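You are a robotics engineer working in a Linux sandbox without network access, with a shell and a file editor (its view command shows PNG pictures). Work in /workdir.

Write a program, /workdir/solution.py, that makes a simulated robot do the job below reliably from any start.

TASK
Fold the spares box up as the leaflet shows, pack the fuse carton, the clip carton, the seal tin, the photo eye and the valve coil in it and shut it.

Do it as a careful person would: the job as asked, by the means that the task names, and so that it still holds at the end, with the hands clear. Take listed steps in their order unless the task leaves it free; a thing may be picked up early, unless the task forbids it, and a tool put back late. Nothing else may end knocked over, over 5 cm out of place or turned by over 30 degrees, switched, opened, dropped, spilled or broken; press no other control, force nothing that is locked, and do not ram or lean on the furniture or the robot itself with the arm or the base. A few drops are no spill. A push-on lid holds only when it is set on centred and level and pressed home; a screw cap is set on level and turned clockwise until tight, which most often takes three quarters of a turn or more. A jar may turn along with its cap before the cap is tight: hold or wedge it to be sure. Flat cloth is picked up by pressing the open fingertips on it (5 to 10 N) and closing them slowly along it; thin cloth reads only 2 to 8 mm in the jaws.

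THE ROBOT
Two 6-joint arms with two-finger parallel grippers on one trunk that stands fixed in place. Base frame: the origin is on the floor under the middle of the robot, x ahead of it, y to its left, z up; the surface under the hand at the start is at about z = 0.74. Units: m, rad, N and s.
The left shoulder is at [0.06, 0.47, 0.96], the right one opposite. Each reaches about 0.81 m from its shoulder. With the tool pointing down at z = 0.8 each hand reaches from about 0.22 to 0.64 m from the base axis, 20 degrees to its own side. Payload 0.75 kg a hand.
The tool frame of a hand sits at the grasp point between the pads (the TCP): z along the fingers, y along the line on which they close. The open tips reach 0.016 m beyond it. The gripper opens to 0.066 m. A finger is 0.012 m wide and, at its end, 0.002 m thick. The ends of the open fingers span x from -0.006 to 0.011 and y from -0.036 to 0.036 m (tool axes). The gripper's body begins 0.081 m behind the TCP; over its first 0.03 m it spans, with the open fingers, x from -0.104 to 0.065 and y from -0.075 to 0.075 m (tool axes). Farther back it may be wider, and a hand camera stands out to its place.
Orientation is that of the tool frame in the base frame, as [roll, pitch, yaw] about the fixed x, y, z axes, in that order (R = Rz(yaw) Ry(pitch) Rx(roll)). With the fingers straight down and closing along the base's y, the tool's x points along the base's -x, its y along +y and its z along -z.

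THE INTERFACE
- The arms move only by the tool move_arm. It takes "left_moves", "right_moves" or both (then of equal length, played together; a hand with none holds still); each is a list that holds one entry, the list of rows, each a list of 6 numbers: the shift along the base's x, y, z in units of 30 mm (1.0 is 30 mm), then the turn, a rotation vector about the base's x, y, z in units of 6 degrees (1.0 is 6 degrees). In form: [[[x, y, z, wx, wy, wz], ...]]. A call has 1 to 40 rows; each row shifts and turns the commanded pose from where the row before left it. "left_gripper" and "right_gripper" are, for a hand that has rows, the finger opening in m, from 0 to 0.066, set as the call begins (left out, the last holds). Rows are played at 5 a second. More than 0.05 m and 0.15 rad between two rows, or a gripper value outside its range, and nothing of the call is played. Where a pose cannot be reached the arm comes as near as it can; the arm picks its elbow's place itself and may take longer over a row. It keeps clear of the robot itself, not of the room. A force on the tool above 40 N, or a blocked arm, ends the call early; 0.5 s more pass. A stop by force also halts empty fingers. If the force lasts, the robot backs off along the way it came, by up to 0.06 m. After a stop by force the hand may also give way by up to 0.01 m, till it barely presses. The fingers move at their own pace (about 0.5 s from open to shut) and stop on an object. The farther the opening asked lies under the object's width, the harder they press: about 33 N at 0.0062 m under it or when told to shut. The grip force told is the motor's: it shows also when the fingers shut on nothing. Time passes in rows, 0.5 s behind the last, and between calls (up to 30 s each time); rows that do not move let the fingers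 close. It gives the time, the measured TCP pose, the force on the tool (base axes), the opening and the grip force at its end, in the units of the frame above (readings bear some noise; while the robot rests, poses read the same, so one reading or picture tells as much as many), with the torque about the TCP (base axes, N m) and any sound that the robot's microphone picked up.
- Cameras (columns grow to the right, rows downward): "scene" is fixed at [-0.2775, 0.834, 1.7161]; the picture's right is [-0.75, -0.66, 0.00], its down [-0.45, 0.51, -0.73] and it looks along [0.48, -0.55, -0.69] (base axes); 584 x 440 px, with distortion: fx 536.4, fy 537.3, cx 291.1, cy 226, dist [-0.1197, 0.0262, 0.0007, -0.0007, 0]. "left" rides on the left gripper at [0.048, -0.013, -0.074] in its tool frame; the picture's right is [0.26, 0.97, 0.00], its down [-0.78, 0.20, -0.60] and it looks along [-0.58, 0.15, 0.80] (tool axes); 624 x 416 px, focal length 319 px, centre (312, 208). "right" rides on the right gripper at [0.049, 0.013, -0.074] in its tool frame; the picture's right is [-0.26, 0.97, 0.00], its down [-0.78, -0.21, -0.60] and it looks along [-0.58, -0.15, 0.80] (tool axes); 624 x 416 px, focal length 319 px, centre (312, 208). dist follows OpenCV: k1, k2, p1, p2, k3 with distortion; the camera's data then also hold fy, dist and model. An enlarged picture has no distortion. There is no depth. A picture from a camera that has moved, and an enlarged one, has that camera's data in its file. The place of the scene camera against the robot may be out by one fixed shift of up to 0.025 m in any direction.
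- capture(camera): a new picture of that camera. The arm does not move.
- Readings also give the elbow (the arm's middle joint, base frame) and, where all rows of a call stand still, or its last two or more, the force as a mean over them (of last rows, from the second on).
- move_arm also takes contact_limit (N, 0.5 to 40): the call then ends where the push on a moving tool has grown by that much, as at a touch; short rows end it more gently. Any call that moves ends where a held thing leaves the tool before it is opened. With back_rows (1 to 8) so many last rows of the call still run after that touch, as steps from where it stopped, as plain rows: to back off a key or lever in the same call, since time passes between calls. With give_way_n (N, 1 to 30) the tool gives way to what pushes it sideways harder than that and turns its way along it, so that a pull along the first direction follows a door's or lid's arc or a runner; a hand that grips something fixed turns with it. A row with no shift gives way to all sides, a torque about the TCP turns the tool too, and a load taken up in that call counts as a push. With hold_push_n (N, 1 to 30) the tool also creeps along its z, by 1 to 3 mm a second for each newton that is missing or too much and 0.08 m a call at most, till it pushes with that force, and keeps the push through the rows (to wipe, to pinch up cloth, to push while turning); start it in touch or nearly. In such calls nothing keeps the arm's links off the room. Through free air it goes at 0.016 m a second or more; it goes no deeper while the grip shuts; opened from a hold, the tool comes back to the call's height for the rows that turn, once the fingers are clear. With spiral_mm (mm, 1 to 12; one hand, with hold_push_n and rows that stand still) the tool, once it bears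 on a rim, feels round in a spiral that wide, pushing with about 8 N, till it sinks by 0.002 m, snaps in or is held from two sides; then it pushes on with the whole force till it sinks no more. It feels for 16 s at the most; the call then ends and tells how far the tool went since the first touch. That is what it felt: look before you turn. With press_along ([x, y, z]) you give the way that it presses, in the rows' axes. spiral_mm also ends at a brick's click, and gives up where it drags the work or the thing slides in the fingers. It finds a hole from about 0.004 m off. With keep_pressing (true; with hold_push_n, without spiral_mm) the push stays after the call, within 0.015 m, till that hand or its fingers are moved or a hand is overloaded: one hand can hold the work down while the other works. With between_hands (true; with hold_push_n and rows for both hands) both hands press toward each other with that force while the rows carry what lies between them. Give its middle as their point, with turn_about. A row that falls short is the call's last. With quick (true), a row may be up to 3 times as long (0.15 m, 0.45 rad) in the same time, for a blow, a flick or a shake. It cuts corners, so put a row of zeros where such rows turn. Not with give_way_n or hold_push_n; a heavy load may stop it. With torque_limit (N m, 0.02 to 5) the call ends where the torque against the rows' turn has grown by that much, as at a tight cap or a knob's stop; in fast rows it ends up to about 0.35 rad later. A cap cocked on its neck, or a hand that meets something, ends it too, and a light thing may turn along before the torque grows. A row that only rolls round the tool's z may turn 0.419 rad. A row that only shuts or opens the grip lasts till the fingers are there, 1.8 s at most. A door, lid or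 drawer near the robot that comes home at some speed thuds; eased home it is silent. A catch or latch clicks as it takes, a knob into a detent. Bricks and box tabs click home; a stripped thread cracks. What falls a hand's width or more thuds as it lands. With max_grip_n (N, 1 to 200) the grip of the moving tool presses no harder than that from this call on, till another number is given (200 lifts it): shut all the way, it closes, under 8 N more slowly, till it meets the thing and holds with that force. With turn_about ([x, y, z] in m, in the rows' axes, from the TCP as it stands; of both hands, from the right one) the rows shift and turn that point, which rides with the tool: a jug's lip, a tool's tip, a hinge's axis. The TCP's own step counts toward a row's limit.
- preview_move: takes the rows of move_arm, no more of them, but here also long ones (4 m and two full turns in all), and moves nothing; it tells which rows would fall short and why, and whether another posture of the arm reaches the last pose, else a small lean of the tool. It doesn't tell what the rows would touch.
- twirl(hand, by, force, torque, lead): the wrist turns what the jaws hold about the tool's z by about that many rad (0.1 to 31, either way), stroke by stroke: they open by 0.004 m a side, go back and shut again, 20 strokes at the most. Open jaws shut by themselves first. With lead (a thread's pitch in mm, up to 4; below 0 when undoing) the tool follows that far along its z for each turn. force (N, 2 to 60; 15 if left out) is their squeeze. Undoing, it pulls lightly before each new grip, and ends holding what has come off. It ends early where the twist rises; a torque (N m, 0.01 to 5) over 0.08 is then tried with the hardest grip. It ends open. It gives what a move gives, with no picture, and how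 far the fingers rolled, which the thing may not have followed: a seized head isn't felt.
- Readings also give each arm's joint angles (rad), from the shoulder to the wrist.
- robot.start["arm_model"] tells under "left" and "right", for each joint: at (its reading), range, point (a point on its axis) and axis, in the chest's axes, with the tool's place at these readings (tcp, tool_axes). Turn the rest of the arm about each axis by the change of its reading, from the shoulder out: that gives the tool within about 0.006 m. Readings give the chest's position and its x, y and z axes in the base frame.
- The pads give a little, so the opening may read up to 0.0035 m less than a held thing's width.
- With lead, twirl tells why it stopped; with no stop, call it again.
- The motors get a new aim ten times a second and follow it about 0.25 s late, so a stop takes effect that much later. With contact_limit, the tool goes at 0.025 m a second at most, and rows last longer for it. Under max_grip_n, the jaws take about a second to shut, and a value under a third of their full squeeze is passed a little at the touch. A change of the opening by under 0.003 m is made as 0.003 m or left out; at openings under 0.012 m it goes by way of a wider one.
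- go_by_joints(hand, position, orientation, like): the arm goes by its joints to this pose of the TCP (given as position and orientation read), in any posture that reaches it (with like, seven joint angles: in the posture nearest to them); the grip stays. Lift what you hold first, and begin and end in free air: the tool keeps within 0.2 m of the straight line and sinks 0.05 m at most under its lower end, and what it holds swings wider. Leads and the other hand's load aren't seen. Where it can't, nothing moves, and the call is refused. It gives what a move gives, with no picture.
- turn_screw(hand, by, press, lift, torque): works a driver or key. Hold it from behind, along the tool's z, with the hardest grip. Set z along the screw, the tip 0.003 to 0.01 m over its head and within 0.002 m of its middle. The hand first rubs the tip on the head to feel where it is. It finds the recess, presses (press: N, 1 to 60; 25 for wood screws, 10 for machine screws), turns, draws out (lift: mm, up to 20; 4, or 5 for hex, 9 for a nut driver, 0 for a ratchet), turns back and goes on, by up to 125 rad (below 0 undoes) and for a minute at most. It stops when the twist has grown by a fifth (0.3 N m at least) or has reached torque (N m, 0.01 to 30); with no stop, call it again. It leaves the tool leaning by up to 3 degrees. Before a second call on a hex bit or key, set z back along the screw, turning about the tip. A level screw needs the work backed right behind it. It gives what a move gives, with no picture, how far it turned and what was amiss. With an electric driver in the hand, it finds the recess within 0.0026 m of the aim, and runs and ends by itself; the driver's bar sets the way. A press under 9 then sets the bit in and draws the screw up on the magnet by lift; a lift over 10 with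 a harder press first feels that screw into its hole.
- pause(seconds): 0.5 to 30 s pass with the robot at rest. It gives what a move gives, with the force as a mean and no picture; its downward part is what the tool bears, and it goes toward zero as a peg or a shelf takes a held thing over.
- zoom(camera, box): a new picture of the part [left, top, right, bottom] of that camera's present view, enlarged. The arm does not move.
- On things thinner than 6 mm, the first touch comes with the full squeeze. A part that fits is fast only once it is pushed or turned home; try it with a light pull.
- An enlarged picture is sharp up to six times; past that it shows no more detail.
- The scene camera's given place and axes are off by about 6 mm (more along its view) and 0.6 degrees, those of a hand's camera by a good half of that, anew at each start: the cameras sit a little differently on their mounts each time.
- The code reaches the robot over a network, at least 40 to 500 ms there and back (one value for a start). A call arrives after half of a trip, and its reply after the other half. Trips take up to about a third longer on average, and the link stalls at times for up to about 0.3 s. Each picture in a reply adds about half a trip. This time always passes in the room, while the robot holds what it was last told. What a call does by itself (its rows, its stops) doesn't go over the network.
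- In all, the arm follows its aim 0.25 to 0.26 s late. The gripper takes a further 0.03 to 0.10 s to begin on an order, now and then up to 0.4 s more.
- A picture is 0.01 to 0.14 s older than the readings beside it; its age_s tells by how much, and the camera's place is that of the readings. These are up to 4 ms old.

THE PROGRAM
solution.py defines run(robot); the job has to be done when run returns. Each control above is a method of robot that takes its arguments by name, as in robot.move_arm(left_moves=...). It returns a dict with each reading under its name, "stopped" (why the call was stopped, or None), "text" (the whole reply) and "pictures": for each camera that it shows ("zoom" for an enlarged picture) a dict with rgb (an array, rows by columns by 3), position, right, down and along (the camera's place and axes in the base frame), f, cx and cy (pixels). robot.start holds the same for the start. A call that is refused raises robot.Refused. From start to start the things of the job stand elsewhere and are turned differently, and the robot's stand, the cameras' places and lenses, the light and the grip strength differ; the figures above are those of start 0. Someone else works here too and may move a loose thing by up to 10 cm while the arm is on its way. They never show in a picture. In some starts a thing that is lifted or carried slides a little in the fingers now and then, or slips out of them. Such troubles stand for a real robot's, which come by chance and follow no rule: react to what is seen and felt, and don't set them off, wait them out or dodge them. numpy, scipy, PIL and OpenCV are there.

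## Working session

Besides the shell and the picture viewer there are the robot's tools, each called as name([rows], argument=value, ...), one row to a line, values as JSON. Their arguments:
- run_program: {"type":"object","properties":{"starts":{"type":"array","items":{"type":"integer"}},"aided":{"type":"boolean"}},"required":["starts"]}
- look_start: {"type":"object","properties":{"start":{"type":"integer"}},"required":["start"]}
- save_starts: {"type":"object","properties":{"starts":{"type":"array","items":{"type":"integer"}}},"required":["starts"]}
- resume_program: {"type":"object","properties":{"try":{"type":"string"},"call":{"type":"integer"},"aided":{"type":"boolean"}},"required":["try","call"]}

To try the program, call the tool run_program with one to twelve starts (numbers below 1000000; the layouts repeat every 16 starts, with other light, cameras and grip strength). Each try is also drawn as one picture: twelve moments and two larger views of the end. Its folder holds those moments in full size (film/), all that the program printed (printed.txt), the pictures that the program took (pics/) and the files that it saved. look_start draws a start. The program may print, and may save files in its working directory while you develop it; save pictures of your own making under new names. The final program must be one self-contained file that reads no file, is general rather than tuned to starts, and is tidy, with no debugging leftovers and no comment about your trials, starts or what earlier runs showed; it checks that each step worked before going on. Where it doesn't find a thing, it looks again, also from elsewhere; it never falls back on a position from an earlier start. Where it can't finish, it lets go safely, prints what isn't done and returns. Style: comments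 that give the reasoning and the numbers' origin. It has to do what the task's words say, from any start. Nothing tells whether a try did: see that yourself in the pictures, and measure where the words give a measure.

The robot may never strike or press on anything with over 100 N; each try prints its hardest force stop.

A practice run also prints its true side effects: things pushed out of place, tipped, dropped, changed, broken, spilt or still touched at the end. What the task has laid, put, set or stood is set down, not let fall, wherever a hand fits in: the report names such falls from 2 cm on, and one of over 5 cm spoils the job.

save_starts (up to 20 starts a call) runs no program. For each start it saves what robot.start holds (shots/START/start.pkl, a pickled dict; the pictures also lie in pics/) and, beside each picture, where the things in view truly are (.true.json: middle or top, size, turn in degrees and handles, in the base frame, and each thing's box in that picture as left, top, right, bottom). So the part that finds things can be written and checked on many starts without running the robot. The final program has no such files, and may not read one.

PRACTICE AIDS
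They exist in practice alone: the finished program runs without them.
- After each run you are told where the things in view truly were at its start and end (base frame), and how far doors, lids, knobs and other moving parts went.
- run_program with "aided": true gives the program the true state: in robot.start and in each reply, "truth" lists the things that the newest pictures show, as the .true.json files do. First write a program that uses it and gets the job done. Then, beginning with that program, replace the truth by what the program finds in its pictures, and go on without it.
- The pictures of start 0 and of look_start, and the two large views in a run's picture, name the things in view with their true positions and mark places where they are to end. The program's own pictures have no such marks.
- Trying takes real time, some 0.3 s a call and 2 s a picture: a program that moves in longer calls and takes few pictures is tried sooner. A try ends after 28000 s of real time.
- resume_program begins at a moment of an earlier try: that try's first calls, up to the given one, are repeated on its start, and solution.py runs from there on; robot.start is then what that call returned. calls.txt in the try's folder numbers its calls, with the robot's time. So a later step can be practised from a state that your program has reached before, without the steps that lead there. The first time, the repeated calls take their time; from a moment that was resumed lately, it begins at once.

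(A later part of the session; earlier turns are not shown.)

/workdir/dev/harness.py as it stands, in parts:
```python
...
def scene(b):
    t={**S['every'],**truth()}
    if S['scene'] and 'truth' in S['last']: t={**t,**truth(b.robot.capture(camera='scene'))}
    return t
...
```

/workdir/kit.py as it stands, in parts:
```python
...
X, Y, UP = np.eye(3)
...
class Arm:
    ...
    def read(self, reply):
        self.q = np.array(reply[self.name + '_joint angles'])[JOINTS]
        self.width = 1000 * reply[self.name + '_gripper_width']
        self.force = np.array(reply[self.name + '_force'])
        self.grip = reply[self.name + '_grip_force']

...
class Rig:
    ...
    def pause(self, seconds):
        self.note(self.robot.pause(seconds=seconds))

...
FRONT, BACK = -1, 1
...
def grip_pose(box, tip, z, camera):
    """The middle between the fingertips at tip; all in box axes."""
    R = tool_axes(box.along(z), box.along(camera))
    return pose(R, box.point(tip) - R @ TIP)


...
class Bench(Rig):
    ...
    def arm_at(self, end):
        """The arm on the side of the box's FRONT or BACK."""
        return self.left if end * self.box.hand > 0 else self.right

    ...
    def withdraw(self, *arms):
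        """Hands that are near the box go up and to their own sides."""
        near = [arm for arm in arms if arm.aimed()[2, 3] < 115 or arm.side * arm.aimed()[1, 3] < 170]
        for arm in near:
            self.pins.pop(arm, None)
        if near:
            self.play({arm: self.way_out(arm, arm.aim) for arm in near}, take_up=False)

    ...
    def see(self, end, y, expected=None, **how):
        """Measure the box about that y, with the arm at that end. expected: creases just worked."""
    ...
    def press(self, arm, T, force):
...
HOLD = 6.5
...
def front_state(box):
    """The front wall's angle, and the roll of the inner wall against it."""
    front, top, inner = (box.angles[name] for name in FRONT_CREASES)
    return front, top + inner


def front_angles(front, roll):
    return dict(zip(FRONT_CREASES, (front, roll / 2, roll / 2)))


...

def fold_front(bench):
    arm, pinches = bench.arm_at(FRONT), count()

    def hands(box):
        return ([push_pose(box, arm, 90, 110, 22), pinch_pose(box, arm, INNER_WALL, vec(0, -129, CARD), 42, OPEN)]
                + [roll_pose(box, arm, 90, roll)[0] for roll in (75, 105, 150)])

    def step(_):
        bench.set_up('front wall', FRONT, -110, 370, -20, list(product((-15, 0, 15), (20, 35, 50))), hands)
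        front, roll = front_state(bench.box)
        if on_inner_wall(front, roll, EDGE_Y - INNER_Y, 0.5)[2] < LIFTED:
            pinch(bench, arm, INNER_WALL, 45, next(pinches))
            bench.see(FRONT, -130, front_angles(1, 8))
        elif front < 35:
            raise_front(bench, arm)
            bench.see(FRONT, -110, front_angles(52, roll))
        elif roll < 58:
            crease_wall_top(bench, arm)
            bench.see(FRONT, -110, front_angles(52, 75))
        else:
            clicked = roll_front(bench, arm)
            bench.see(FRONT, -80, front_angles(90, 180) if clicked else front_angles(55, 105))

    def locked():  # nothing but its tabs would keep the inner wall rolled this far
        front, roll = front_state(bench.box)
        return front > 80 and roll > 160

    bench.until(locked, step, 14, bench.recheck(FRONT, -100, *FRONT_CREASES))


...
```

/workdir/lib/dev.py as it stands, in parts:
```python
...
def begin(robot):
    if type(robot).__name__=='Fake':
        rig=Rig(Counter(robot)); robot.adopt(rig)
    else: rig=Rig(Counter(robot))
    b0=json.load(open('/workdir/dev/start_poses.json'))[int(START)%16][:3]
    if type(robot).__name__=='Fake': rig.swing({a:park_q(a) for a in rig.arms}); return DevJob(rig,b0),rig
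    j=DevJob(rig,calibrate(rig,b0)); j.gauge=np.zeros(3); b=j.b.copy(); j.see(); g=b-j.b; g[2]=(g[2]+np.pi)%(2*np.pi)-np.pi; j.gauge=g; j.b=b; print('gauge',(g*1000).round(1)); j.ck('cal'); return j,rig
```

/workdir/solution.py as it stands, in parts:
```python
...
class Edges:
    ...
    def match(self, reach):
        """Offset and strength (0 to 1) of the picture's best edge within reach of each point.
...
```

```bash
cd /workdir && ls runs/094_start81 runs/094_start81/data | head -20; tail -12 runs/094_start81/log.txt | cut -c1-260; cat dev/harness.py | head -120
```

```text
runs/094_start81:
1.ckpt
10.ckpt
11.ckpt
12.ckpt
13.ckpt
14.ckpt
15.ckpt
16.ckpt
17.ckpt
18.ckpt
19.ckpt
2.ckpt
20.ckpt
3.ckpt
4.ckpt
5.ckpt
6.ckpt
7.ckpt
8.ckpt
793 1563s views:1208>travel:1163 | l [36,164,162,-30,166,168] e1.9 w66/0 F[-5,2,-1]   
  SEE 795 ok [376.6  -5.2  -0.8] err [ 2.3  0.6 -0.4] wall top 94(90) inner wall 94(89) back wall 97(89) lid 83(93) flap 68(87) near front ear 85(90) far side 94(89)
CKPT 20 call 795
796 1566s let_go:1187>relax:496 | l [35,164,163,-31,166,168] e0.7 w66/0 F[4,-3,1]   
797 1568s let_go:1190 | l [39,182,201,-27,181,202] e2.8 w66/0 F[6,-4,0] fs=90  
798 1568s let_go:1187>relax:496 | r [1,-132,100] e0.8 w0/14 F[0,0,-2]   
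799 1570s let_go:1190 | r [-4,-137,139] e0.8 w0/14 F[5,6,-1] ns=90  
800 1571s let_go:1191>withdraw:1171 | r [-1,-190,143] e3.6 w0/14 F[4,4,-2]   
801 1575s park:1174>travel:1163 | l [-67,439,245,-66,373,246] e2.3 w66/0 F[5,-2,1]   
802 1577s park:1174>travel:1160 | r [-2,-218,141] e0.9 w0/15 F[5,4,-1]   
803 1580s park:1174>travel:1163 | r [-54,-366,246,-53,-432,247] e4.4 w66/0 F[0,0,-4]   
804 1590s  pause   
"""practice harness: solution.py = 'from dev.harness import *; def run(robot): practise(robot, ...)'"""
import copy,sys,os,pickle,time,traceback,gzip; sys.path.insert(0,'/workdir')
import numpy as np, kit
from kit import *
np.set_printoptions(linewidth=220,suppress=True,legacy='1.25')
S=dict(every={},bench=None,n=0,last={},shown={},oracle=False,gauge=np.zeros(3),seen=0,scene=True,step='')
class Counter:
    def __init__(s,robot): s._r=robot; s.start=robot.start; s.Refused=robot.Refused
    def __getattr__(s,k):
        f=getattr(s._r,k)
        def g(**kw):
            if S['n']>S.get('cap',1e9): S['cap']=1e9; raise RuntimeError('call cap')
            S['n']+=1; r=f(**kw); S['last']=r; S['every'].update(truth(r)); log_call(k,kw,r); return r
        return g
def log(*a):
    with open('log.txt','a') as f: print(*a,file=f)
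def truth(r=None): return {t['name'].replace('spares box ','').replace('spares box','base'):t for t in (r or S['last']).get('truth',[])}
def true_name(n,hand):
    for u,w in ((NEAR,'near'),(FAR,'far')):
        if n.startswith(w): return ('left' if u*hand<0 else 'right')+n[len(w):].replace('wing','lid wing')
    return 'lid flap' if n=='flap' else n
def true_angles(hand,t): return {n:t[true_name(n,hand)]['now'] for n in HINGES if true_name(n,hand) in t}
def true_place(box,t):
    A=[];B=[]
    for n,p in (('front wall',(0,-END_Y)),('back wall',(0,END_Y)),('near side',(-SIDE_X,0)),('far side',(SIDE_X,0))):
        if true_name(n,box.hand) in t: A.append((p[0]*box.hand,p[1])); B.append(1000*np.array(t[true_name(n,box.hand)]['pivot'][:2]))
    if len(A)<2: return None
    A=np.array(A);B=np.array(B); a=A-A.mean(0); b=B-B.mean(0)
    y=np.arctan2((a[:,0]*b[:,1]-a[:,1]*b[:,0]).sum(),(a*b).sum()); y=box.place[2]+wrapped(y-box.place[2])
    return np.r_[B.mean(0)-rotation(y*UP)[:2,:2]@A.mean(0),y]
def short(n): return n.replace('far wing','fwg').replace('near wing','nwg') if 'wing' in n else ''.join(w[0] for w in n.split()) if ' ' in n else n
def log_call(kind,kw,r):
    b=S['bench']
    if b is None or kind in('capture','zoom'): return
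    st=[f.name+':%d'%f.lineno for f in traceback.extract_stack() if f.filename.endswith('kit.py') and f.name not in('send','order','play','note','go','squeeze','pause','until','step','<lambda>','settle')]
    if kind=='pause' and st and st[-1].startswith('photo'): return
    out='%d %.0fs %s'%(S['n'],r.get('clock',0),'>'.join(st[-2:]))+(' pause' if kind=='pause' else '')
    for a in b.arms:
        if a.name+'_moves' in kw:
            a=copy.copy(a); a.read(r); T=a.tool(); tips=apply(T,[low_corner(T[:3,:3])+k*a.width/2*Y for k in ((1,-1) if a.width>3 else (0,))])
            if b.box: tips=apply(inverse(b.box.frame()),tips)
            out+=' | %s %s e%.1f w%.0f/%.0f F%s'%(a.name[0],tips.ravel().round().astype(int).tolist(),length(difference(T,a.aimed())[:3]),a.width,r.get(a.name+'_grip_force',0),a.force.round().astype(int).tolist())
    if b.box:
        t=truth(r); now={short(n):round(v) for n,v in true_angles(b.box.hand,t).items()}
        if 'base' in t: now['B']=(*(np.array(t['base']['centre'])*1000).round().astype(int).tolist(),int(t['base']['yaw']),t['base']['tilt'])
        out+=' '+' '.join('%s=%s'%(k,v) for k,v in now.items() if S['shown'].get(k,0)!=v); S['shown'].update(now)
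        if any('lock_tabs' in x for x in st) and 'inner wall' in t: out+=' <%.1f %.1f %.1f>'%(t.get('front wall',{'now':0})['now'],t.get('wall top',{'now':0})['now'],t.get('wall top',{'now':0})['now']+t['inner wall']['now'])
    log(out.replace(', ',','),r.get('heard') or '',('STOP '+r['stopped'][:S.get('stoplen',70)]) if r.get('stopped') else '')
def scene(b):
    t={**S['every'],**truth()}
    if S['scene'] and 'truth' in S['last']: t={**t,**truth(b.robot.capture(camera='scene'))}
    return t
def zoom(b,p=(0,0,30),size=200):
    pic=S['scene_pic']; C=np.stack([pic['right'],pic['down'],pic['along']],1); c=C.T@((b.box.point(p)+TABLE_HEIGHT*UP)/1000-pic['position'])
    u,v=pic['f']*c[:2]/c[2]+(pic['cx'],pic['cy']); h=size/1000*pic['f']/c[2]
    b.robot.zoom(camera='scene',box=[int(max(0,u-h)),int(max(0,v-h*.75)),int(min(583,u+h)),int(min(439,v+h*.75))])
def dump(kind,**d):
    S['seen']+=1; os.makedirs('data',exist_ok=True); pickle.dump(d,open('data/%03d_%s.pkl'%(S['n'],kind),'wb'))
_init=View.__init__
def init(s,picture,arm,tint=None):
    _init(s,picture,arm,tint); s.raw=dict(picture=picture,camera=s.camera,tint=s.tint,arm=arm.name,q=s.q,errors=arm.errors); s.t=truth(); s.n=S['n']
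    if type(S['robot']).__name__!='Fake': dump('view',raw=s.raw,truth=s.t,gauge=S['gauge'],step=S['step'],box=S['bench'].box)
View.__init__=init
_mb=kit.measure_box
def mb(view,box,unsure=()):
    if type(S['robot']).__name__=='Fake': return box
    found=_mb(view,box,unsure); t=scene(S['bench']); true=None
    if t:
        p=true_place(box,t); true=box.changed(true_angles(box.hand,t),None if p is None else p+S['gauge'])
    dump('box',view=view.n,box=box,unsure=list(unsure),true=true,found=found)
    f=found or box; names=[n for n in HINGES if n in unsure or (true and abs(f.angles[n]-true.angles[n])>3)]
    log('  SEE',view.n,'ok' if found else 'NONE',(f.place*[1,1,57.3]).round(1),'err',((f.place-true.place)*[1,1,57.3]).round(1) if true else '',' '.join('%s %.0f'%(n,f.angles[n])+('(%.0f)'%true.angles[n] if true else '') for n in names))
    if S['oracle'] and true:
        true.angles={n:(v if abs(v)>0.8 else 0.0) for n,v in true.angles.items()}; return true
    return found
kit.measure_box=mb
_mp=kit.measure_part
def mp(view,part):
    if type(S['robot']).__name__=='Fake': return S['robot'].part(view,part)
    lie=_mp(view,part); t=view.t.get(part.name)
    if lie:
        e=''
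        if t: e='err %s yaw %.0f'%((lie.pose[:2,3]-1000*np.array(t['centre'][:2])-S['gauge'][:2]).round(1),np.degrees(wrapped(2*(np.arctan2(lie.pose[1,0],lie.pose[0,0])-np.radians(t['yaw'])))/2))
        log('  PART',view.n,part.name,lie.pose[:2,3].round(),lie.size if lie.size!=part.size else '',e)
    return lie
kit.measure_part=mp
_sb=kit.sight_blank
def sb(view,box):
    if type(S['robot']).__name__=='Fake': return Sighting(view.arm,view.q,inverse(on_table(*S['robot'].place))@view.camera,np.eye(6)*1e-8,1-abs(box.hand-Box(S['robot'].place).hand)/2)
    s=_sb(view,box); log('  BLANK',view.n,'share %.2f'%s.share,box.place.round(2)); return s
kit.sight_blank=sb
_tr=Trouble.__init__
def tri(s,*a):
    _tr(s,*a); log('  TROUBLE',a,[f.name+':%d'%f.lineno for f in traceback.extract_stack() if f.filename.endswith('kit.py')][-4:])
Trouble.__init__=tri
_send=Rig.send
def send(b,*a):
    r=_send(b,*a)
    if r=='by force': log('  SILENT STOP')
    return r
Rig.send=send
_see=Bench.see
def see(b,*a,**k):
    _see(b,*a,**k)
    if type(S['robot']).__name__!='Fake': checkpoint(b,'c%d'%S['n'],quiet=True)
Bench.see=see
def checkpoint(b,name,quiet=False):
    rb=b.robot; b.robot=None; pickle.dump((b,{k:S[k] for k in('n','gauge','scene_pic','shown')}),open('%s.ckpt'%name,'wb')); b.robot=rb; quiet or log('CKPT',name,'call',S['n'])
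def begin(robot,resume=None,oracle=False,scene=True):
    S.update(robot=robot,oracle=oracle,scene=scene)
    if isinstance(resume,list):
        def off(c):
            b,d=pickle.load(open('/workdir/runs/%s/%s.ckpt'%c,'rb')); return sum(abs(a.q-np.array(robot.start[a.name+'_joint angles'])[JOINTS]).sum() for a in b.arms)
        resume=min(resume,key=off); print('resume',resume,round(off(resume),3))
    if resume:
        b,d=pickle.load(open('/workdir/runs/%s/%s.ckpt'%resume,'rb')); S.update(d); b.robot=Counter(robot)
    else: b=Bench(Counter(robot)); S['scene_pic']={k:v for k,v in robot.start['pictures']['scene'].items() if k!='rgb'}
    S['bench']=b
    for a in b.arms: a.__dict__.setdefault('push',-18*UP*a.load.any()); a.__dict__.setdefault('grip',0); a.__dict__.setdefault('cargo',0)
    if type(robot).__name__=='Fake': robot.adopt(b)
```

```bash
cd /workdir && sed -n 2150,2268p solution.py; cat > /tmp/wt.py <<'E'
import glob,re
for d in sorted(glob.glob('runs/094_start*')+glob.glob('runs/085_start*')):
    out=[];step=0
    for l in open(d+'/log.txt'):
        m=re.match(r'CKPT (\d+)',l)
        if m: step=int(m[1])
        if step>=8:
            m=re.search(r' wt=(-?\d+)',l)
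            if m and step>=9: out.append('%d:%s@%s'%(step,m[1],l.split()[2].split(':')[0]))
            if 'click' in l: out.append('CLICK'+str(re.findall(r'<[^<>|]*>',l)))
    print(d[5:],' '.join(out[-9:]))
E
python /tmp/wt.py
```

```text
    tip = on_lid(back, lid, 154.6, -2.5) - (154.6 - r) * ray(max(back + lid, STEEP))
    return finger_pose(box, tip + off * Y, -ray(90 - tilt), ray(-tilt), width, -X)


def back_corner_pose(box, lid, play):
    """One fingertip on the lid and the other behind the back wall. Also gives the opening."""
    tip = on_lid(90, lid, 50, -2.5)
    y = END_Y + CARD / 2 + play - tip[1]
    z = min(tip[2] - 38, np.sqrt(65 ** 2 - y ** 2), 1.15 * y)
    return lid_pose(box, 90, lid, 50, np.degrees(np.arctan2(z, y)), np.hypot(y, z)), np.hypot(y, z)


def front_corner_pose(box, lid, slope, width):
    """One fingertip on the lid and the other, sloping down from it, before the flap."""
    closing = 90 + lid + slope
    return finger_pose(box, on_lid(90, lid, 123, -2.5), ray(closing + 90), ray(closing), width, -X)


def wall_top_pose(box):
    """Shut fingertips on the front wall, with the hand lying back out of the lid's way."""
    return grip_pose(box, vec(0, -77, 56) + 5 * ray(45), vec(0, 1, -1), vec(0, 1, 1))


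def lift_lid(bench, arm):
    """Crease the back wall far enough for a finger to get under the lid."""
    box = bench.box
    back, lid = box.angles['back wall'], box.angles['lid']
    take_card(bench, arm, wing(NEAR), wing_grip_pose(box, back, lid, 38), wing_grip_pose(box, back, lid))
    arm.touch = TIP
    states = [(angle, min(angle / 3, 8)) for angle in np.linspace(back, 58, 16)]
    bench.play({arm: arm.follow([wing_grip_pose(box, *state) for state in states])},
               push={arm: [box.along(3 * ray(angle + 40)) for angle, _ in states]})
    bench.pause(HOLD)
    bench.play({arm: arm.follow([wing_grip_pose(box, *state) for state in np.linspace((58, 8), (22, 6), 8)])})
    bench.play({arm: [arm.aim] + arm.line(wing_grip_pose(box, 22, 6, 48))}, {arm: 30}, max_grip_n=200)


def lower_lid(bench, arm):
    """Push the back wall up, and the lid over until its flap hangs before the front wall."""
    box = bench.box
    back, lid = box.angles['back wall'], box.angles['lid']

    def push(*states):
        way = np.vstack([np.linspace(a, b, 9)[1:] for a, b in zip(states, states[1:])])
        bench.play({arm: arm.follow([lid_pose(box, *state) for state in way])})

    if lid < 39:
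        bench.travel(arm, lid_pose(box, back, lid, 122, 38, off=22), 0)
        push((back, lid, 123, 38), (back + 15, max(lid, 12), 123, 38), (90, max(lid, 26), 123, 38))
        bench.pause(4)
        push((90, max(lid, 26), 123, 38), (90, 45, 60, 40))
    else:  # near the hinge, or a lid creased this far would bring its wings down on the back ears
        bench.travel(arm, lid_pose(box, back, lid, 18, 48, off=45), 0)
        push((back, lid, 18, 48), (90, 45, 18, 48), (90, 45, 18, 40))
    bench.go(arm, lid_pose(box, 90, 45, 50, 38, 65), 6, 65)  # the outer finger passes over the corner
    for angle, play in ((48, 8), (55, 4), (62, 2)):  # farther on, the flap would meet the pinning hand
        T, width = back_corner_pose(box, angle, play)
        bench.go(arm, T, 6, width)
    bench.settle(arm, 1.5)


# Stages of tucking the flap in: the lid's angle, the slope of the line between the fingertips
# and their opening. They open again only once that line is nearly level, or the lid would rise.
TUCK_STAGES = [(68, 46, 48), (68, 52, 35), (73, 52, 35), (79, 52, 35), (80, 20, 35), (83, 20, 60), (90, 20, 60)]


def tuck_flap(bench, front, back):
    """The front hand bends the flap in past square and brings it down behind the front wall."""
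    box = bench.box
    bench.pins.clear()
    bench.play({front: [front.aim] * 2 + front.line(backed(lifted(front.aimed(), 3), 70), 10)})
    bench.go(front, backed(front_corner_pose(box, 66, 40, 64), 50), width=64)
    bench.go(front, front_corner_pose(box, 66, 40, 64), 8)
    for lid, slope, width in TUCK_STAGES:
        T, opening = back_corner_pose(box, lid - 2, 1)
        bench.play({front: front.line(front_corner_pose(box, lid, slope, width), 5), back: back.line(T, 5)},
                   {front: width, back: opening})
    bench.pause(HOLD)
    for arm in (back, front):
        bench.play({arm: [arm.aim] + arm.line(backed(arm.aimed(), 60), 8)}, {arm: OPEN})


def see_lid(bench):
    """From low behind, where a lid that stands ajar shows against the table."""
    bench.see(BACK, 0, {'back wall': 88, 'lid': 92}, slants=(50, 42, 35))


def lid_gap(box):
    """How high the lid's front edge stands over the walls."""
    return on_lid(box.angles['back wall'], box.angles['lid'], FLAP_Y - LID_Y)[2] - on_lid(90, 90, 0)[2]


def is_tucked(box):
    """A flap that is not behind the front wall holds the lid up by all its depth."""
    return box.angles['back wall'] > 75 and lid_gap(box) < 0.7 * FLAP_DEPTH


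def shut_lid(bench):
    front, back = bench.arm_at(FRONT), bench.arm_at(BACK)

    def step(_):
        if front not in bench.pins:
            place_box(bench)
            bench.withdraw(back)
            bench.press(front, wall_top_pose(bench.box), 16)
            bench.pins[front] = 'lid'
        angles = bench.box.angles
        if on_lid(angles['back wall'], angles['lid'], FLAP_Y - LID_Y)[2] < 42:
            lift_lid(bench, back)
            bench.see(BACK, 170, {'back wall': 18, 'lid': 8})
            return
        lower_lid(bench, back)
        bench.box = bench.box.changed({'back wall': 49, 'lid': 35})  # what the creases keep if it springs open
        tuck_flap(bench, front, back)
        bench.withdraw(front, back)
        see_lid(bench)

    bench.until(lambda: is_tucked(bench.box), step, 6, bench.recheck(BACK, 100, 'back wall', 'lid'))

085_start73 CLICK[] 12:80@place_box 18:86@shut_lid 18:89@take_card 18:90@lift_lid 18:91@shut_lid 18:92@lower_lid 18:93@shut_lid
085_start74 CLICK[] 12:80@place_box 18:81@take_card 18:82@lift_lid 18:87@shut_lid 18:88@lower_lid
085_start75 CLICK[] 18:85@shut_lid 18:86@take_card 18:87@lift_lid 18:90@shut_lid 18:91@shut_lid
085_start76 CLICK[] 18:83@shut_lid 18:85@take_card 18:86@lift_lid 18:90@shut_lid 18:91@shut_lid
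085_start77 CLICK[] 18:81@take_card 18:83@shut_lid 18:84@lower_lid
085_start78 CLICK[] 18:84@shut_lid 18:89@take_card 18:90@lift_lid 18:91@shut_lid 18:92@lower_lid
085_start79 CLICK[] 18:81@take_card 18:82@shut_lid 18:83@shut_lid
085_start80 CLICK[] 18:83@shut_lid 18:86@take_card 18:87@shut_lid 18:88@shut_lid 18:89@lower_lid
094_start81 CLICK['<90.5 79.4 180.3>'] 12:80@place_box 18:82@shut_lid 18:84@take_card 18:85@lift_lid 18:89@shut_lid 18:90@views
094_start82 CLICK['<90.5 79.5 180.4>'] 18:83@shut_lid 18:85@take_card 18:86@lift_lid 18:90@shut_lid 18:91@lower_lid 18:92@shut_lid
094_start83 CLICK['<90.5 79.4 180.4>'] 12:80@place_box 18:90@shut_lid 18:93@lift_lid 18:94@shut_lid
094_start84 CLICK['<90.5 79.5 180.3>'] 18:84@shut_lid 18:87@take_card 18:88@lift_lid 18:92@shut_lid 18:93@shut_lid
094_start85 CLICK['<90.5 79.4 180.4>'] 12:80@place_box 18:88@shut_lid 18:89@take_card 18:90@lift_lid 18:92@shut_lid
094_start86 CLICK['<90.5 79.4 180.3>'] 12:80@place_box 18:81@shut_lid 18:83@take_card 18:84@lift_lid 18:85@shut_lid 18:86@lower_lid
094_start87 CLICK['<90.5 79.4 180.3>'] 12:80@place_box 12:79@place_box 18:80@lift_lid 18:84@shut_lid 18:85@shut_lid
094_start88 CLICK['<90.5 79.5 180.4>'] 12:80@place_box 18:81@take_card 18:86@shut_lid
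```

```bash
cd /workdir && cp -r src dev/src_094 && sed -n 1125,1345p solution.py
```

```text
        self.near_x = None  # where a panel's edge is put to be pinched from the robot's side
        self.lies = {}  # how each part lay when it was last seen
        self.tints = {}
        self.pins = {}  # for an arm that pins the box, the step that it does so for

    def arm_at(self, end):
        """The arm on the side of the box's FRONT or BACK."""
        return self.left if end * self.box.hand > 0 else self.right

    def arm_near(self, point):
        return self.left if point[1] > 0 else self.right

    def other(self, arm):
        return self.right if arm is self.left else self.left

    # ---- getting about

    def way_out(self, arm, q):
        """Up until the box is cleared, then toward the arm's own side; the wrist stays as it is."""
        start = arm.tool(q)[:3, 3]
        top = self.box.cloud()[:, 2].max() if self.box else 0
        rise = max(0, max(120, top + 45) - start[2])
        aside = arm.side * 80 * np.clip((250 - arm.side * start[1]) / 150, 0, 1) * Y
        shares = np.linspace(0, 1, int(rise / 25) + 2)[1:] ** 1.4  # setting off gently
        shifts = [*np.outer(shares, rise * UP), rise * UP + aside / 2, rise * UP + aside]
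        return [q := arm.carry(q, start + shift) for shift in shifts]

    def travel(self, arm, T, width):
        self.pins.pop(arm, None)
        goal, = arm.follow([T])
        up, down = self.way_out(arm, arm.aim), self.way_out(arm, goal)[::-1]
        path = arm.glide(up[-1], down[0]) + down[1:] + [goal]
        if arm.aimed()[2, 3] > 200:
            path = arm.glide(arm.aim, down[0]) + down[1:] + [goal]
        elif abs(width - arm.width) > 3:  # the fingers move only once they are clear
            self.play({arm: up}, take_up=False)
        else:
            path = up + path
        self.play({arm: path}, {arm: width}, take_up=False, max_grip_n=200)

    def withdraw(self, *arms):
        """Hands that are near the box go up and to their own sides."""
        near = [arm for arm in arms if arm.aimed()[2, 3] < 115 or arm.side * arm.aimed()[1, 3] < 170]
        for arm in near:
            self.pins.pop(arm, None)
        if near:
            self.play({arm: self.way_out(arm, arm.aim) for arm in near}, take_up=False)

    def park(self, arm):
        self.travel(arm, pose(tool_axes(-UP, -X), (320, arm.side * 400, 260)), OPEN)

    def make_room(self, arm, poses):
        """Get the arm off the box and out of the way of these poses of the other hand."""
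        self.withdraw(arm)
        if min(clearance(T, OPEN, hand_points(arm.aimed(), OPEN)) for T in poses) < 25:
            self.park(arm)

    def let_go(self):
        """From any state: stop pushing, loosen the fingers, back off along them, withdraw."""
        self.pins.clear()
        for arm in self.arms:
            if arm.tool()[2, 3] < 200:
                self.relax(arm)
                loose = {arm: arm.width + 8} if arm.width > 1 else None
                away = arm.carry(arm.q, backed(arm.tool(), 40)[:3, 3])
                self.play({arm: [arm.q] * 2 + arm.glide(arm.q, away)}, loose, {arm: np.zeros(3)}, max_grip_n=200)
        self.withdraw(*self.arms)

    # ---- looking

    def view(self, arm):
        view = View(self.photograph(arm), arm, self.tints.get(arm))
        self.tints[arm] = view.tint  # from the first picture, which shows mostly table
        return view

    def views(self, arm, target, heading, distance, slants=(25, 15, 5, 35, 45)):
        """Pictures of the target, each from another side."""
        other = self.other(arm)
        obstacles = np.vstack([hand_points(other.aimed(), other.width)] + ([self.box.cloud()] if self.box else []))
        for turn in (0, 0.6, -0.6, 1.2, -1.2):
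            for slant in slants:
                T = viewing_pose(arm, target, rotation(turn * UP) @ heading, slant, distance)
                if T[0, 3] > 215 and arm.ease(T) > 0 and clearance(T, OPEN, obstacles) > 25:
                    self.travel(arm, T, OPEN)
                    yield self.view(arm)
                    break

    def see(self, end, y, expected=None, **how):
        """Measure the box about that y, with the arm at that end. expected: creases just worked."""
        arm, expected, before = self.arm_at(end), expected or {}, self.box
        self.box = box = before.changed(expected)

        def guesses(view):
            shapes = (box, before)[:1 + bool(expected)]  # it may have sprung back, or slid instead of folding
            yield from shapes
            for shape in shapes:
                for place in search_box(view, shape, box.place[2] + np.radians(np.arange(-40, 41, 5)))[:2]:
                    yield shape.changed(place=place)

        for view in self.views(arm, box.point((0, y, 20)), -arm.side * Y, 320, **how):
            for guess in guesses(view):
                if found := measure_box(view, guess, expected):
                    self.box = found
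                    return
        raise Trouble('the box is not to be made out')

    def find_blank(self):
        for arm, x, y in ((self.left, 420, 30), (self.right, 420, -30), (self.left, 420, 200), (self.right, 420, -200)):
            for view in self.views(arm, vec(x, y, 0), X, 400):
                # The blank looks much the same end for end, so both ways round are tried.
                boxes = [Box(search_box(view, Box((x, y, 0)), np.radians(np.arange(start, start + 180, 5)))[0])
                         for start in (-90, 90)]
                sighting, box = max(((sight_blank(view, box), box) for box in boxes), key=lambda s: s[0].share)
                if sighting.share > GOOD_SHARE:
                    self.box = box
                    return sighting
            self.park(arm)
        raise Trouble('the blank is not to be found')

    def calibrate(self):
        """The first arm looks again at the end, which shows whether the blank has lain still."""
        for arm in sorted(self.arms, key=lambda arm: -arm.side * arm.tool()[1, 3]):
            self.park(arm)
            self.view(arm)
        for _ in range(3):
            sightings = [self.find_blank()]
            first, guess = sightings[0].arm, self.box.place
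            for arm, number in ((first, 7), (self.other(first), 8), (first, 1)):
                for q in calibration_views(arm, self.box, number):
                    self.play({arm: arm.glide(arm.aim, q) + [q]}, take_up=False)
                    sighting = sight_blank(self.view(arm), self.box)
                    if sighting.share > GOOD_SHARE:
                        sightings.append(sighting)
                    place, misfits = adjust(self.arms, sightings, guess)
                    self.box = Box(place)
                self.park(arm)
            if len(sightings) >= 13 and sightings[-1].arm is first and misfits.max() < 8:
                # The blank was laid where the table bears it and nothing is in its way.
                self.near_x = np.clip(place[0] - 150, 255, 275)
                return
        raise Trouble('the views of the blank do not agree')

    # ---- pinning and moving the box

    def press(self, arm, T, force):
        self.travel(arm, lifted(T, 12), 0)
        self.settle(arm, 3)
        arm.touch = TIP
        path = arm.line(lifted(T, 1), 5)
        shares = [0] * (len(path) - 1) + [0.15, 0.4, 0.7, 1]  # a push that came sooner would make it strike
        self.play({arm: path + path[-1:] * 3}, push={arm: np.outer(shares, -force * UP)})
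        if length(difference(arm.tool(), T)[:3]) > 15:
            raise Trouble('a hand does not come down to press')
        if arm.trim_press():
            self.bear_down(arm, force)

    def bear_down(self, arm, force):
        for _ in range(2):
            self.play({arm: [arm.aim]}, {arm: 0}, {arm: -force * UP}, take_up=False)
            if not arm.trim_press():
                return

    def drag(self, steps, forces):
        """Pressing hands take along what they press on, in short legs, pulling harder where they lag.

        The table holds back with 0.3 of their press, and a fingertip would slip at twice that.
        The pull starts at half of it: the arms are soft, and too much would carry them far past.
        """
        pulls = {arm: 0.15 * forces[arm] * unit(poses[-1][:3, 3] - arm.aimed()[:3, 3] + 1e-6) * (1, 1, 0)
                 for arm, poses in steps.items()}
        rows = max(map(len, steps.values()))
        for k in range(0, rows + 20, 5):
            self.play({arm: arm.follow(poses[k:k + 5] or poses[-1:]) for arm, poses in steps.items()},
                      push={arm: pulls[arm] - forces[arm] * UP for arm in steps}, take_up=k == 0)
            lags = {arm: difference(arm.tool(), arm.aimed())[:3] * (1, 1, 0) for arm in steps}
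            if k + 5 >= rows and max(map(length, lags.values())) < 5:
                break
            for arm, lag in lags.items():
                arm.trim_press()
                pull = pulls[arm] + 0.7 * arm.spring(lag) * (1, 1, 0)
                pulls[arm] = pull * min(1, 0.6 * forces[arm] / length(pull))
        for arm, lag in lags.items():  # it stays where it has got to
            arm.aim = arm.carry(arm.aim, arm.aimed()[:3, 3] - lag)

    def slide(self, arm, shift, force):
        shares = np.linspace(0, 1, int(length(shift) / 10) + 2)
        self.drag({arm: [shifted(arm.aimed(), share * shift) for share in shares]}, {arm: force})

    def square(self, goal):
        """Both hands press the blank, on base and lid, and bring it to the goal."""
        start = self.box.place
        spots = {self.arm_at(FRONT): (0, -30, CARD), self.arm_at(BACK): (0, 200, CARD)}

        def pressing(arm, share):
            point = self.box.changed(place=start + share * (goal - start)).point(spots[arm])
            tilts = np.arange(5, 61, 5)
            spans = [-arm.span(pressing_pose(arm, point, tilt)) for tilt in tilts]
            return pressing_pose(arm, point, np.interp(45 - REACH, spans, tilts))

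        # A hand that hardly moves is the pivot. Pressing hard, it would brake the other.
        ways = {arm: length(difference(pressing(arm, 0), pressing(arm, 1))[:3]) + 1 for arm in spots}
        forces = {arm: 7 + 11 * way / max(ways.values()) for arm, way in ways.items()}
        for arm in self.arms:
            self.park(arm)
        for arm in spots:
            self.press(arm, pressing(arm, 0), forces[arm])
        shares = np.linspace(0, 1, int(max(ways.values()) / 8) + 3)[1:]
        self.drag({arm: [lifted(pressing(arm, share), 1) for share in shares] for arm in spots}, forces)
        self.box = self.box.changed(place=goal)
        self.withdraw(*self.arms)
        self.see(FRONT, -60)

    def squared_place(self, x, y):
        """The place at x and y, square to the robot; y counts toward the lid."""
        return vec(x, y * self.box.hand, np.pi * np.round(self.box.place[2] / np.pi))

    def set_up(self, step, end, look_at, x, y, spots, hands, folds=()):
        """Bring the box to x, y for the arm at that end to work on, and pin it with the other.

        hands(box) gives poses of the working hand, and folds are states of the box, that the
        pinning hand has to keep clear of.
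```

```bash
cd /workdir && awk '/^def place_box/,/^def lid_pose/' solution.py | head -70; awk '/^def pressing_pose/,/^$/' solution.py; awk '/^def grip_pose/,/^$/' solution.py; sed -n 120,175p dev/harness.py; cat dev/sol.sh; cat build.py; sed -n 2286,2318p solution.py
```

```text
def place_box(bench):
    """Square in the middle, for packing and shutting. Its doubled front wall is the handle."""
    arm, goal = bench.arm_at(FRONT), bench.squared_place(MIDDLE_X, 0)

    def on_wall(height):
        return grip_pose(bench.box, (0, -78, height), -UP, -X)

    def step(_):
        bench.withdraw(*bench.arms)
        middle = bench.box.point(INSIDE)  # what lies in it goes along, and has to be seen anew
        bench.lies = {part: lie for part, lie in bench.lies.items() if length(middle_of(lie) - middle) > 120}
        take_card(bench, arm, 'front wall', on_wall(75), on_wall(34))  # the tips stay above the parts
        bench.box = bench.box.changed(place=goal)
        bench.go(arm, on_wall(34), 8, within=3)
        bench.squeeze(arm, 30, 200)
        bench.see(FRONT, -40)

    bench.until(lambda: (abs(bench.box.place - goal) < (18, 18, 0.08)).all(), step, 4, bench.recheck(FRONT, -40))


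def pack(bench, part):
    """A part that falls into the box is set down anew, if the fingers fit beside it."""
    packed = False

    def step(_):
        nonlocal packed
        if move := plan_move(bench, part, square_grips(bench.lies[part]), slot_poses(bench.box, part)):
            moved = move_part(bench, part, move)
            bench.see(BACK if move.arm is bench.arm_at(BACK) else FRONT, 0)
            off = middle_of(bench.lies[part]) - slot_poses(bench.box, part)[0][:3, 3]
            packed = moved and is_inside(bench, part) and length(off[:2]) < 12
        elif is_inside(bench, part) and not can_take(bench, part):
            packed = True
        else:
            put_aside(bench, part, work_area(bench))
            look_again()

    def look_again():
        bench.see(FRONT, -40)
        place_box(bench)
        find_part(bench, part)

    place_box(bench)
    find_part(bench, part)
    bench.until(lambda: packed, step, 8, look_again)


# ---------------------------------------------------------------------------------- shutting
# The lid's crease stays sprung, and so does the flap's. Once the flap is behind the front
# wall the two springs hold each other. Until then one hand has to pin the box against the
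# lid's spring, and then the two hands take the box between them.

STEEP = 79  # behind a flatter lid the hand fits only at its edge


def wing_grip_pose(box, back, lid, off=0):
    """On both faces of the near wing, which is the only handle on the flat lid."""
    outward = ray(np.interp(back + lid, (0, 60), (70, 115)))
    return grip_pose(box, on_lid(back, lid, 85, 22) + off * outward - (WING_X - 2) * X, -outward, Y)


def lid_pose(box, back, lid, r, tilt, width=0, off=0):
def pressing_pose(arm, point, tilt, swing=0, roll=0):
    """Shut fingertips on the point, the wrist tilted toward the shoulder, the camera toward the robot."""
    away = rotation(swing * UP) @ unit((point - arm.shoulder) * (1, 1, 0))
    R = tool_axes(away * sind(tilt) - UP * cosd(tilt), arm.side * cross(away, UP))
    return tip_at(point, R @ rotation(arm.side * roll * UP))

def grip_pose(box, tip, z, camera):
    """The middle between the fingertips at tip; all in box axes."""
    R = tool_axes(box.along(z), box.along(camera))
    return pose(R, box.point(tip) - R @ TIP)

    if type(robot).__name__=='Fake': robot.adopt(b)
    return b
def practise(robot,resume=None,first=0,last=99,oracle=False,scene=True,skip=(),cap=200):
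    b=begin(robot,resume,oracle,scene); done=[]; T0=time.time()
    for k,(what,step,*args) in enumerate(STEPS):
        if k<first or k>last or k in skip: continue
        log('=====',k,what); S['step']=what; n=S['n']; S['cap']=n+cap; t0=time.time()
        try: step(b,*args)
        except Trouble as t:
            print('FAILED',k,what,t); break
        except Exception:
            print('CRASH',k,what,traceback.format_exc()[-700:]); break
        if k==0 and 'truth' in S['last']:
            p=true_place(b.box,{**S['every'],**globals()['scene'](b)}); S['gauge']=np.zeros(3) if p is None else b.box.place-p; log('gauge',S['gauge'].round(3),[a.errors.round(3) for a in b.arms])
        checkpoint(b,k+1); done.append('%d:%d'%(k,S['n']-n))
    S['cap']=1e9; print('real %.0f s'%(time.time()-T0),'calls',' '.join(done),'total',S['n'])
    if last==99:
        b.let_go()
        for a in b.arms: b.park(a)
        b.pause(10)
    if b.box: zoom(b)
    return b
def number():
    import re; m=re.search(r'start(\d+)',os.getcwd()); return int(m.group(1)) if m else 0
def tricks(drop=None,spring=False):
    """provoke the rare cases: a part falls into the box, the lid springs open"""
    if drop is not None:
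        _s=Rig.settle
        def settle(b,arm,within,*a):
            if arm.cargo and within==4 and S['step']=='pack the '+PARTS[drop].name and not S.get('dropped'):
                S['dropped']=1; log('  TRICK drop'); b.squeeze(arm,OPEN,200); b.squeeze(arm,0,12)
            _s(b,arm,within,*a)
        Rig.settle=settle
    if spring:
        _t=kit.tuck_flap
        def tuck(b,front,back):
            kit.tuck_flap=_t; log('  TRICK spring'); b.pins.clear()
            b.play({back:[back.aim]+back.line(backed(back.aimed(),60),8)},{back:OPEN})
            b.play({front:[front.aim]*2+front.line(backed(lifted(front.aimed(),3),70),10)})
        kit.tuck_flap=tuck
def fumble(plan):
    """dev only: let parts go at given places. plan: {part index: (x,y,z) in box axes for the fingertips}"""
    _s=Rig.settle
    def settle(b,arm,within,*a):
        for k,p in list(plan.items()):
            if arm.cargo and within==4 and S['step']=='pack the '+PARTS[k].name:
                del plan[k]; log('  TRICK fumble',p); q=arm.aim; T=arm.aimed()
                goal=arm.carry(q,b.box.point((p[0],p[1],0))*(1,1,0)+T[2,3]*UP); b.play({arm:arm.glide(q,goal)+[goal]})
                goal=arm.carry(goal,arm.aimed()[:3,3]*(1,1,0)+(p[2]+16)*UP); b.play({arm:arm.glide(arm.aim,goal)+[goal]})
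                b.squeeze(arm,OPEN,200); w=arm.cargo; arm.cargo=0; b.play({arm:arm.glide(arm.aim,arm.carry(arm.aim,arm.aimed()[:3,3]+45*UP))}); b.squeeze(arm,0,12); arm.cargo=w; b.play({arm:[arm.aim]})
        _s(b,arm,within,*a)
    Rig.settle=settle
_pr=kit.measure_propped
def pr(views,part):
    l=_pr(views,part)
    if len(views)>2:
#!/bin/bash
# dev/sol.sh "args of practise"
cd /workdir; python build.py dev
cat > solution.py <<F
import sys; sys.path.insert(0,'/workdir')
from dev.harness import *
def run(robot): practise(robot,$1)
F
"""python build.py        -> solution.py (final, self-contained)
   python build.py dev    -> kit.py only (imported by the practice harness)"""
import glob,sys
text='\n\n'.join(open(f).read().rstrip('\n')+'\n' for f in sorted(glob.glob('/workdir/src/*.py')))
open('/workdir/kit.py','w').write(text)
if len(sys.argv)==1: open('/workdir/solution.py','w').write(text)
    bench.until(lambda: presses and is_tucked(bench.box) and lid_gap(bench.box) < 11, step, 4, lambda: see_lid(bench))


# ----------------------------------------------------------------------------------- the job

STEPS = [('find the blank', Bench.calibrate),
         ('clear the work area', clear_work_area),
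         *[(f'fold up the {side(u)}', fold_side, u) for u in (FAR, NEAR)],
         *[(f'turn in the {ear(u, v)}', fold_ear, u, v) for v in (BACK, FRONT) for u in (NEAR, FAR)],
         ('raise and lock the front wall', fold_front),
         *[(f'crease the {wing(u)}', fold_wing, u) for u in (NEAR, FAR)],
         ('crease the flap', fold_flap),
         ('set the box square', place_box),
         *[(f'pack the {part.name}', pack, part) for part in PARTS],
         ('shut the lid', shut_lid),
         ('press it home', press_home)]


def run(robot):
    bench = Bench(robot)
    for k, (what, step, *arguments) in enumerate(STEPS):
        try:
            step(bench, *arguments)
        except Exception as trouble:  # whatever it was, the hands still have to get clear
            print(f'Could not {what}: {trouble}.')
            print('Not done:', '; '.join(what for what, *_ in STEPS[k:]))
            break
    try:
        bench.let_go()
        for arm in bench.arms:
            bench.park(arm)
    except (Trouble, robot.Refused) as trouble:
        print(f'The hands are not clear: {trouble}.')
```

```bash
cd /workdir && sed -n 1345,1425p solution.py; grep -n "^TIP\|^HOLD\|^REACH" solution.py; awk '/    def trim_press/,/^$/' solution.py;  awk '/    def relax/,/^$/' solution.py; grep -n "CKPT 9 " runs/094_start8[78]/log.txt; cat dev/lg.sh; ls src
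```

```text
        pinning hand has to keep clear of.
        """
        worker, arm, goal = self.arm_at(end), self.arm_at(-end), self.squared_place(x, y)
        for _ in range(5):
            shift = self.box.changed(place=goal).point(look_at * Y) - self.box.point(look_at * Y)
            pinned = self.pins.get(arm) == step and arm.force[2] > 3
            # A pinned box may stray a little farther before it is worth the trouble.
            askew = abs(self.box.place[2] - goal[2]) > np.radians(12 if pinned else 9)
            if pinned and not askew and length(shift) < 12:
                return
            if not pinned and not askew:
                self.pins.pop(arm, None)
                there = self.box.changed(place=self.box.place + shift)
                obstacles = np.vstack([hand_points(T, OPEN) for T in hands(there)]
                                      + [there.changed(fold).cloud() for fold in [{}, *folds]])
                T = roomiest_press(arm, [there.point((*spot, CARD)) for spot in spots], -shift,
                                   obstacles[obstacles[:, 2] > 8][::2])
                if T is not None:
                    self.make_room(worker, [shifted(T, 120 * UP - shift), shifted(T, -shift), T])
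                    self.press(arm, shifted(T, -shift), PIN_FORCE)
                    self.pins[arm] = step
            if askew or self.pins.get(arm) != step:
                self.square(goal)
                continue
            if length(shift) > 9:
                before = arm.tool()
                self.slide(arm, shift, 15)
                self.bear_down(arm, PIN_FORCE)
                self.box = self.box.changed(place=self.box.place + difference(before, arm.tool())[:3] * (1, 1, 0))
            self.see(end, look_at)
            tip = apply(inverse(self.box.frame()) @ arm.tool(), TIP)
            if length(tip[:2] - spots).min() > 18:  # the box has slid from under the fingers
                self.withdraw(arm)
        if self.pins.get(arm) != step:
            raise Trouble('the box does not come into place')

    def until(self, done, step, tries, look_again):
        """Repeat a step, which begins from whatever state it finds, until its work is done."""
        reason = f'it is not done after {tries} tries'
        for attempt in range(tries):
            if done():
                return
            try:
                step(attempt)
            except Trouble as trouble:
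                reason = str(trouble)
                self.let_go()
                look_again()
        if not done():
            raise Trouble(reason)

    def recheck(self, end, y, *names):
        """For until(): a look that takes these creases as unknown."""
        return lambda: self.see(end, y, {name: self.box.angles[name] for name in names})


# ----------------------------------------------------------------------------------- folding

KEPT = 0.595  # share of the held angle that a crease keeps after HOLD seconds
HOLD = 6.5
LIFTED = 4.5  # an edge this high lets a fingertip under it
# Press and squeeze (N) and tilt of the fingertips' line, for one pinch after another. The
# press must hold the inner tip in place by friction while the squeeze holds the edge.
PINCHES = [(22, 10, 0), (24, 12, -0.6), (24, 12, 0.6), (24, 14, 0)]

# A panel that lies flat, in box axes: a point of its hinge, the ways out to its edge and along
# the hinge toward the working arm, its depth, the side for the hand's camera.
Flat = namedtuple('Flat', 'hinge out along depth camera')


def pinch_pose(box, arm, flat, inner, turn, width):
    return leaning_pose(box, arm, inner, flat.out * sind(turn) - UP * cosd(turn),
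                        flat.out * cosd(turn) + UP * sind(turn), width, flat.camera, flat.along)


def pinch(bench, arm, flat, turn, attempt):
    """Raise a flat panel's edge, under which no finger fits yet.

    One fingertip presses just inside the crease, the other stands on the table against the
    edge. The hand squeezes the panel between them and rolls about the inner tip.
    """
137:TIP = vec(3, 0, 16)  # middle of the fingers' end, which is 10 mm broad
196:REACH = 585.0  # shoulder to wrist; at 606 mm the elbow is straight and steers no more
1404:HOLD = 6.5
    def trim_press(self):
        """Have the next row make up for a press that is clearly off; friction blurs it by 8 N."""
        excess = self.force[2] + self.push[2]
        if self.push[2] < 0 and not -8 < excess < 12:
            self.command = self.chain(self.sent - self.give(self.q, TIP, (excess - 3 * np.sign(excess)) * UP))[-1]
            return True
        return False

    def relax(self, arm):
        """Stop pushing: the arm is ordered to where it is."""
        arm.forget_command()
        self.order({arm: [arm.chain(arm.sent)[-1]]}, {}, {})

runs/094_start87/log.txt:446:CKPT 9 call 479
runs/094_start88/log.txt:425:CKPT 9 call 464
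#!/bin/bash
# dev/lg.sh RUN from to : compact log between call numbers
f=$(ls -d /workdir/runs/$1*|head -1)/log.txt
awk -v a=$2 -v b=$3 '{ if ($1 ~ /^[0-9]+$/) n=$1+0; else if ($1=="SEE") n=$2+0; if (n>=a && n<=b) print }' $f | grep -v "PART" | sed -E 's/ [0-9]+s [a-z_]+:[0-9]+>/ /; s/:[0-9]+//; s/ \| / /; s/ +$//; s/STOP stopped in row/STOP/' | cut -c1-${4:-170}
a_geometry.py
b_hand.py
c_arm.py
d_box.py
e_sight.py
f_bench.py
g_fold.py
h_pack.py
i_lid.py
j_run.py
```

```bash
cd /workdir && python - <<'E'
p='src/g_fold.py'; s=open(p).read()
s=s.replace('''def fold_front(bench):
    arm, pinches = bench.arm_at(FRONT), count()
''','''def seat_tabs(bench, arm):
    """The tabs click when half way into their slots, with the wall top still sloping. Press it level."""
    bench.withdraw(*bench.arms)
    # With their broad side across the wall top, the fingertips cannot miss its raised inner edge.
    bench.press(arm, grip_pose(bench.box, (0, -76, 56), -UP, Y), 20)
    bench.pause(HOLD)


def fold_front(bench):
    arm, pinches = bench.arm_at(FRONT), count()
''')
open(p,'w').write(s)
E
python build.py dev
cat > solution.py <<'F'
import sys; sys.path.insert(0,'/workdir')
from dev.harness import *
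def run(robot):
    b=begin(robot,[('094_start87',9),('094_start88',9)])
    arm=b.arm_at(FRONT)
    seat_tabs(b,arm)
    b.see(FRONT,-80,front_angles(90,180))
    b.pause(20)
    print({k:v['now'] for k,v in {**S['every'],**scene(b)}.items() if k in('wall top','inner wall','front wall')},front_state(b.box))
F
grep -n "^PIN_FORCE" solution.py kit.py
```

```text
kit.py:1062:PIN_FORCE = 18.0  # more than the crease's moment asks, yet safely under the robot's force stop
```

resume_program(try="094_start87", call=479, aided=true)

```text
start 87: the program ran to its end; ended at 1059 s after 12 calls; force stops 0; side effects: none; picture: runs/097_start87/film.png
truly, at the start (base frame, m): spares box middle [0.433, -0.065, 0.741], turned 9.0 degrees; fuse carton middle [0.679, -0.224, 0.75], turned 23.0 degrees; spares box inside top [0.432, -0.063, 0.743], turned 9.0 degrees; clip carton middle [0.382, 0.374, 0.75], turned -86.0 degrees; seal tin middle [0.428, -0.314, 0.749], turned -85.0 degrees; photo eye middle [0.288, -0.346, 0.75], turned -147.0 degrees; valve coil middle [0.285, 0.306, 0.751], turned 171.0 degrees; spares box left lid wing middle [0.287, 0.129, 0.741], turned to 0.0 degrees (shut 90.0, open 0.0); spares box left front ear middle [0.328, -0.19, 0.741], turned to -0.0 degrees (shut 90.0, open 0.0); spares box lid middle [0.399, 0.144, 0.741], turned to 0.0 degrees (shut 90.0, open 0.0); spares box left side middle [0.311, -0.084, 0.741], turned to 0.0 degrees (shut 90.0, open 0.0); spares box left back ear middle [0.294, 0.022, 0.741], turned to 0.0 degrees (shut 90.0, open 0.0); spares box lid flap middle [0.383, 0.241, 0.741], turned to 0.0 degrees (shut 90.0, open 0.0); spares box back wall middle [0.415, 0.042, 0.741], turned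 to -0.0 degrees (shut 90.0, open 0.0); spares box front wall middle [0.45, -0.172, 0.741], turned to -0.0 degrees (shut 90.0, open 0.0); spares box wall top middle [0.455, -0.201, 0.741], turned to -0.0 degrees (shut 90.0, open 0.0)
truly, at the end (base frame, m): spares box middle [0.374, -0.016, 0.742], turned -3.0 degrees; fuse carton middle [0.679, -0.224, 0.75], turned 23.0 degrees; spares box inside top [0.374, -0.014, 0.743], turned -3.0 degrees; clip carton middle [0.402, 0.431, 0.75], turned -86.0 degrees; seal tin middle [0.402, -0.371, 0.749], turned -85.0 degrees; photo eye middle [0.288, -0.346, 0.75], turned -147.0 degrees; valve coil middle [0.488, 0.43, 0.751], turned 163.0 degrees; spares box left back ear middle [0.312, 0.066, 0.768], turned to 90.1 degrees (shut 90.0, open 0.0); spares box back wall middle [0.38, 0.093, 0.742], turned to -0.2 degrees (shut 90.0, open 0.0); spares box right back ear middle [0.446, 0.058, 0.768], turned to 90.2 degrees (shut 90.0, open 0.0); spares box left side middle [0.278, -0.01, 0.768], turned to 89.9 degrees (shut 90.0, open 0.0); spares box lid middle [0.387, 0.195, 0.741], turned to 0.1 degrees (shut 90.0, open 0.0); spares box right side middle [0.47, -0.021, 0.768], turned to 89.8 degrees (shut 90.0, open 0.0); spares box wall top middle [0.369, -0.094, 0.795], turned to 89.7 degrees (shut 90.0, open 0.0); spares box left lid wing middle [0.275, 0.205, 0.742], turned to 0.0 degrees (shut 90.0, open 0.0); spares box front wall middle [0.369, -0.097, 0.768], turned to 89.5 degrees (shut 90.0, open 0.0)
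truly, parts that move: spares box left lid wing turns from 90 (shut) to 0 (open) degrees: 0 at the start, 0 to 0.1 on the way, 0 at the end; spares box left front ear turns from 90 (shut) to 0 (open) degrees: -0 at the start, -43.3 to 151.2 on the way, 89.6 at the end; spares box lid turns from 90 (shut) to 0 (open) degrees: 0 at the start, 0 to 0.1 on the way, 0.1 at the end; spares box left side turns from 90 (shut) to 0 (open) degrees: 0 at the start, 0 to 150.5 on the way, 89.9 at the end; spares box left back ear turns from 90 (shut) to 0 (open) degrees: 0 at the start, -43.3 to 152.6 on the way, 90.1 at the end; spares box lid flap turns from 90 (shut) to 0 (open) degrees: 0 at the start, 0 to 0 on the way, 0 at the end; spares box back wall turns from 90 (shut) to 0 (open) degrees: -0 at the start, -1.4 to -0 on the way, -0.2 at the end; spares box front wall turns from 90 (shut) to 0 (open) degrees: -0 at the start, -0.1 to 90.6 on the way, 89.5 at the end
resume ('094_start87', 9) 0.0
{'wall top': 89.7, 'inner wall': 89.5, 'front wall': 89.5} (89.31620428611087, 187.83706598527186)
```

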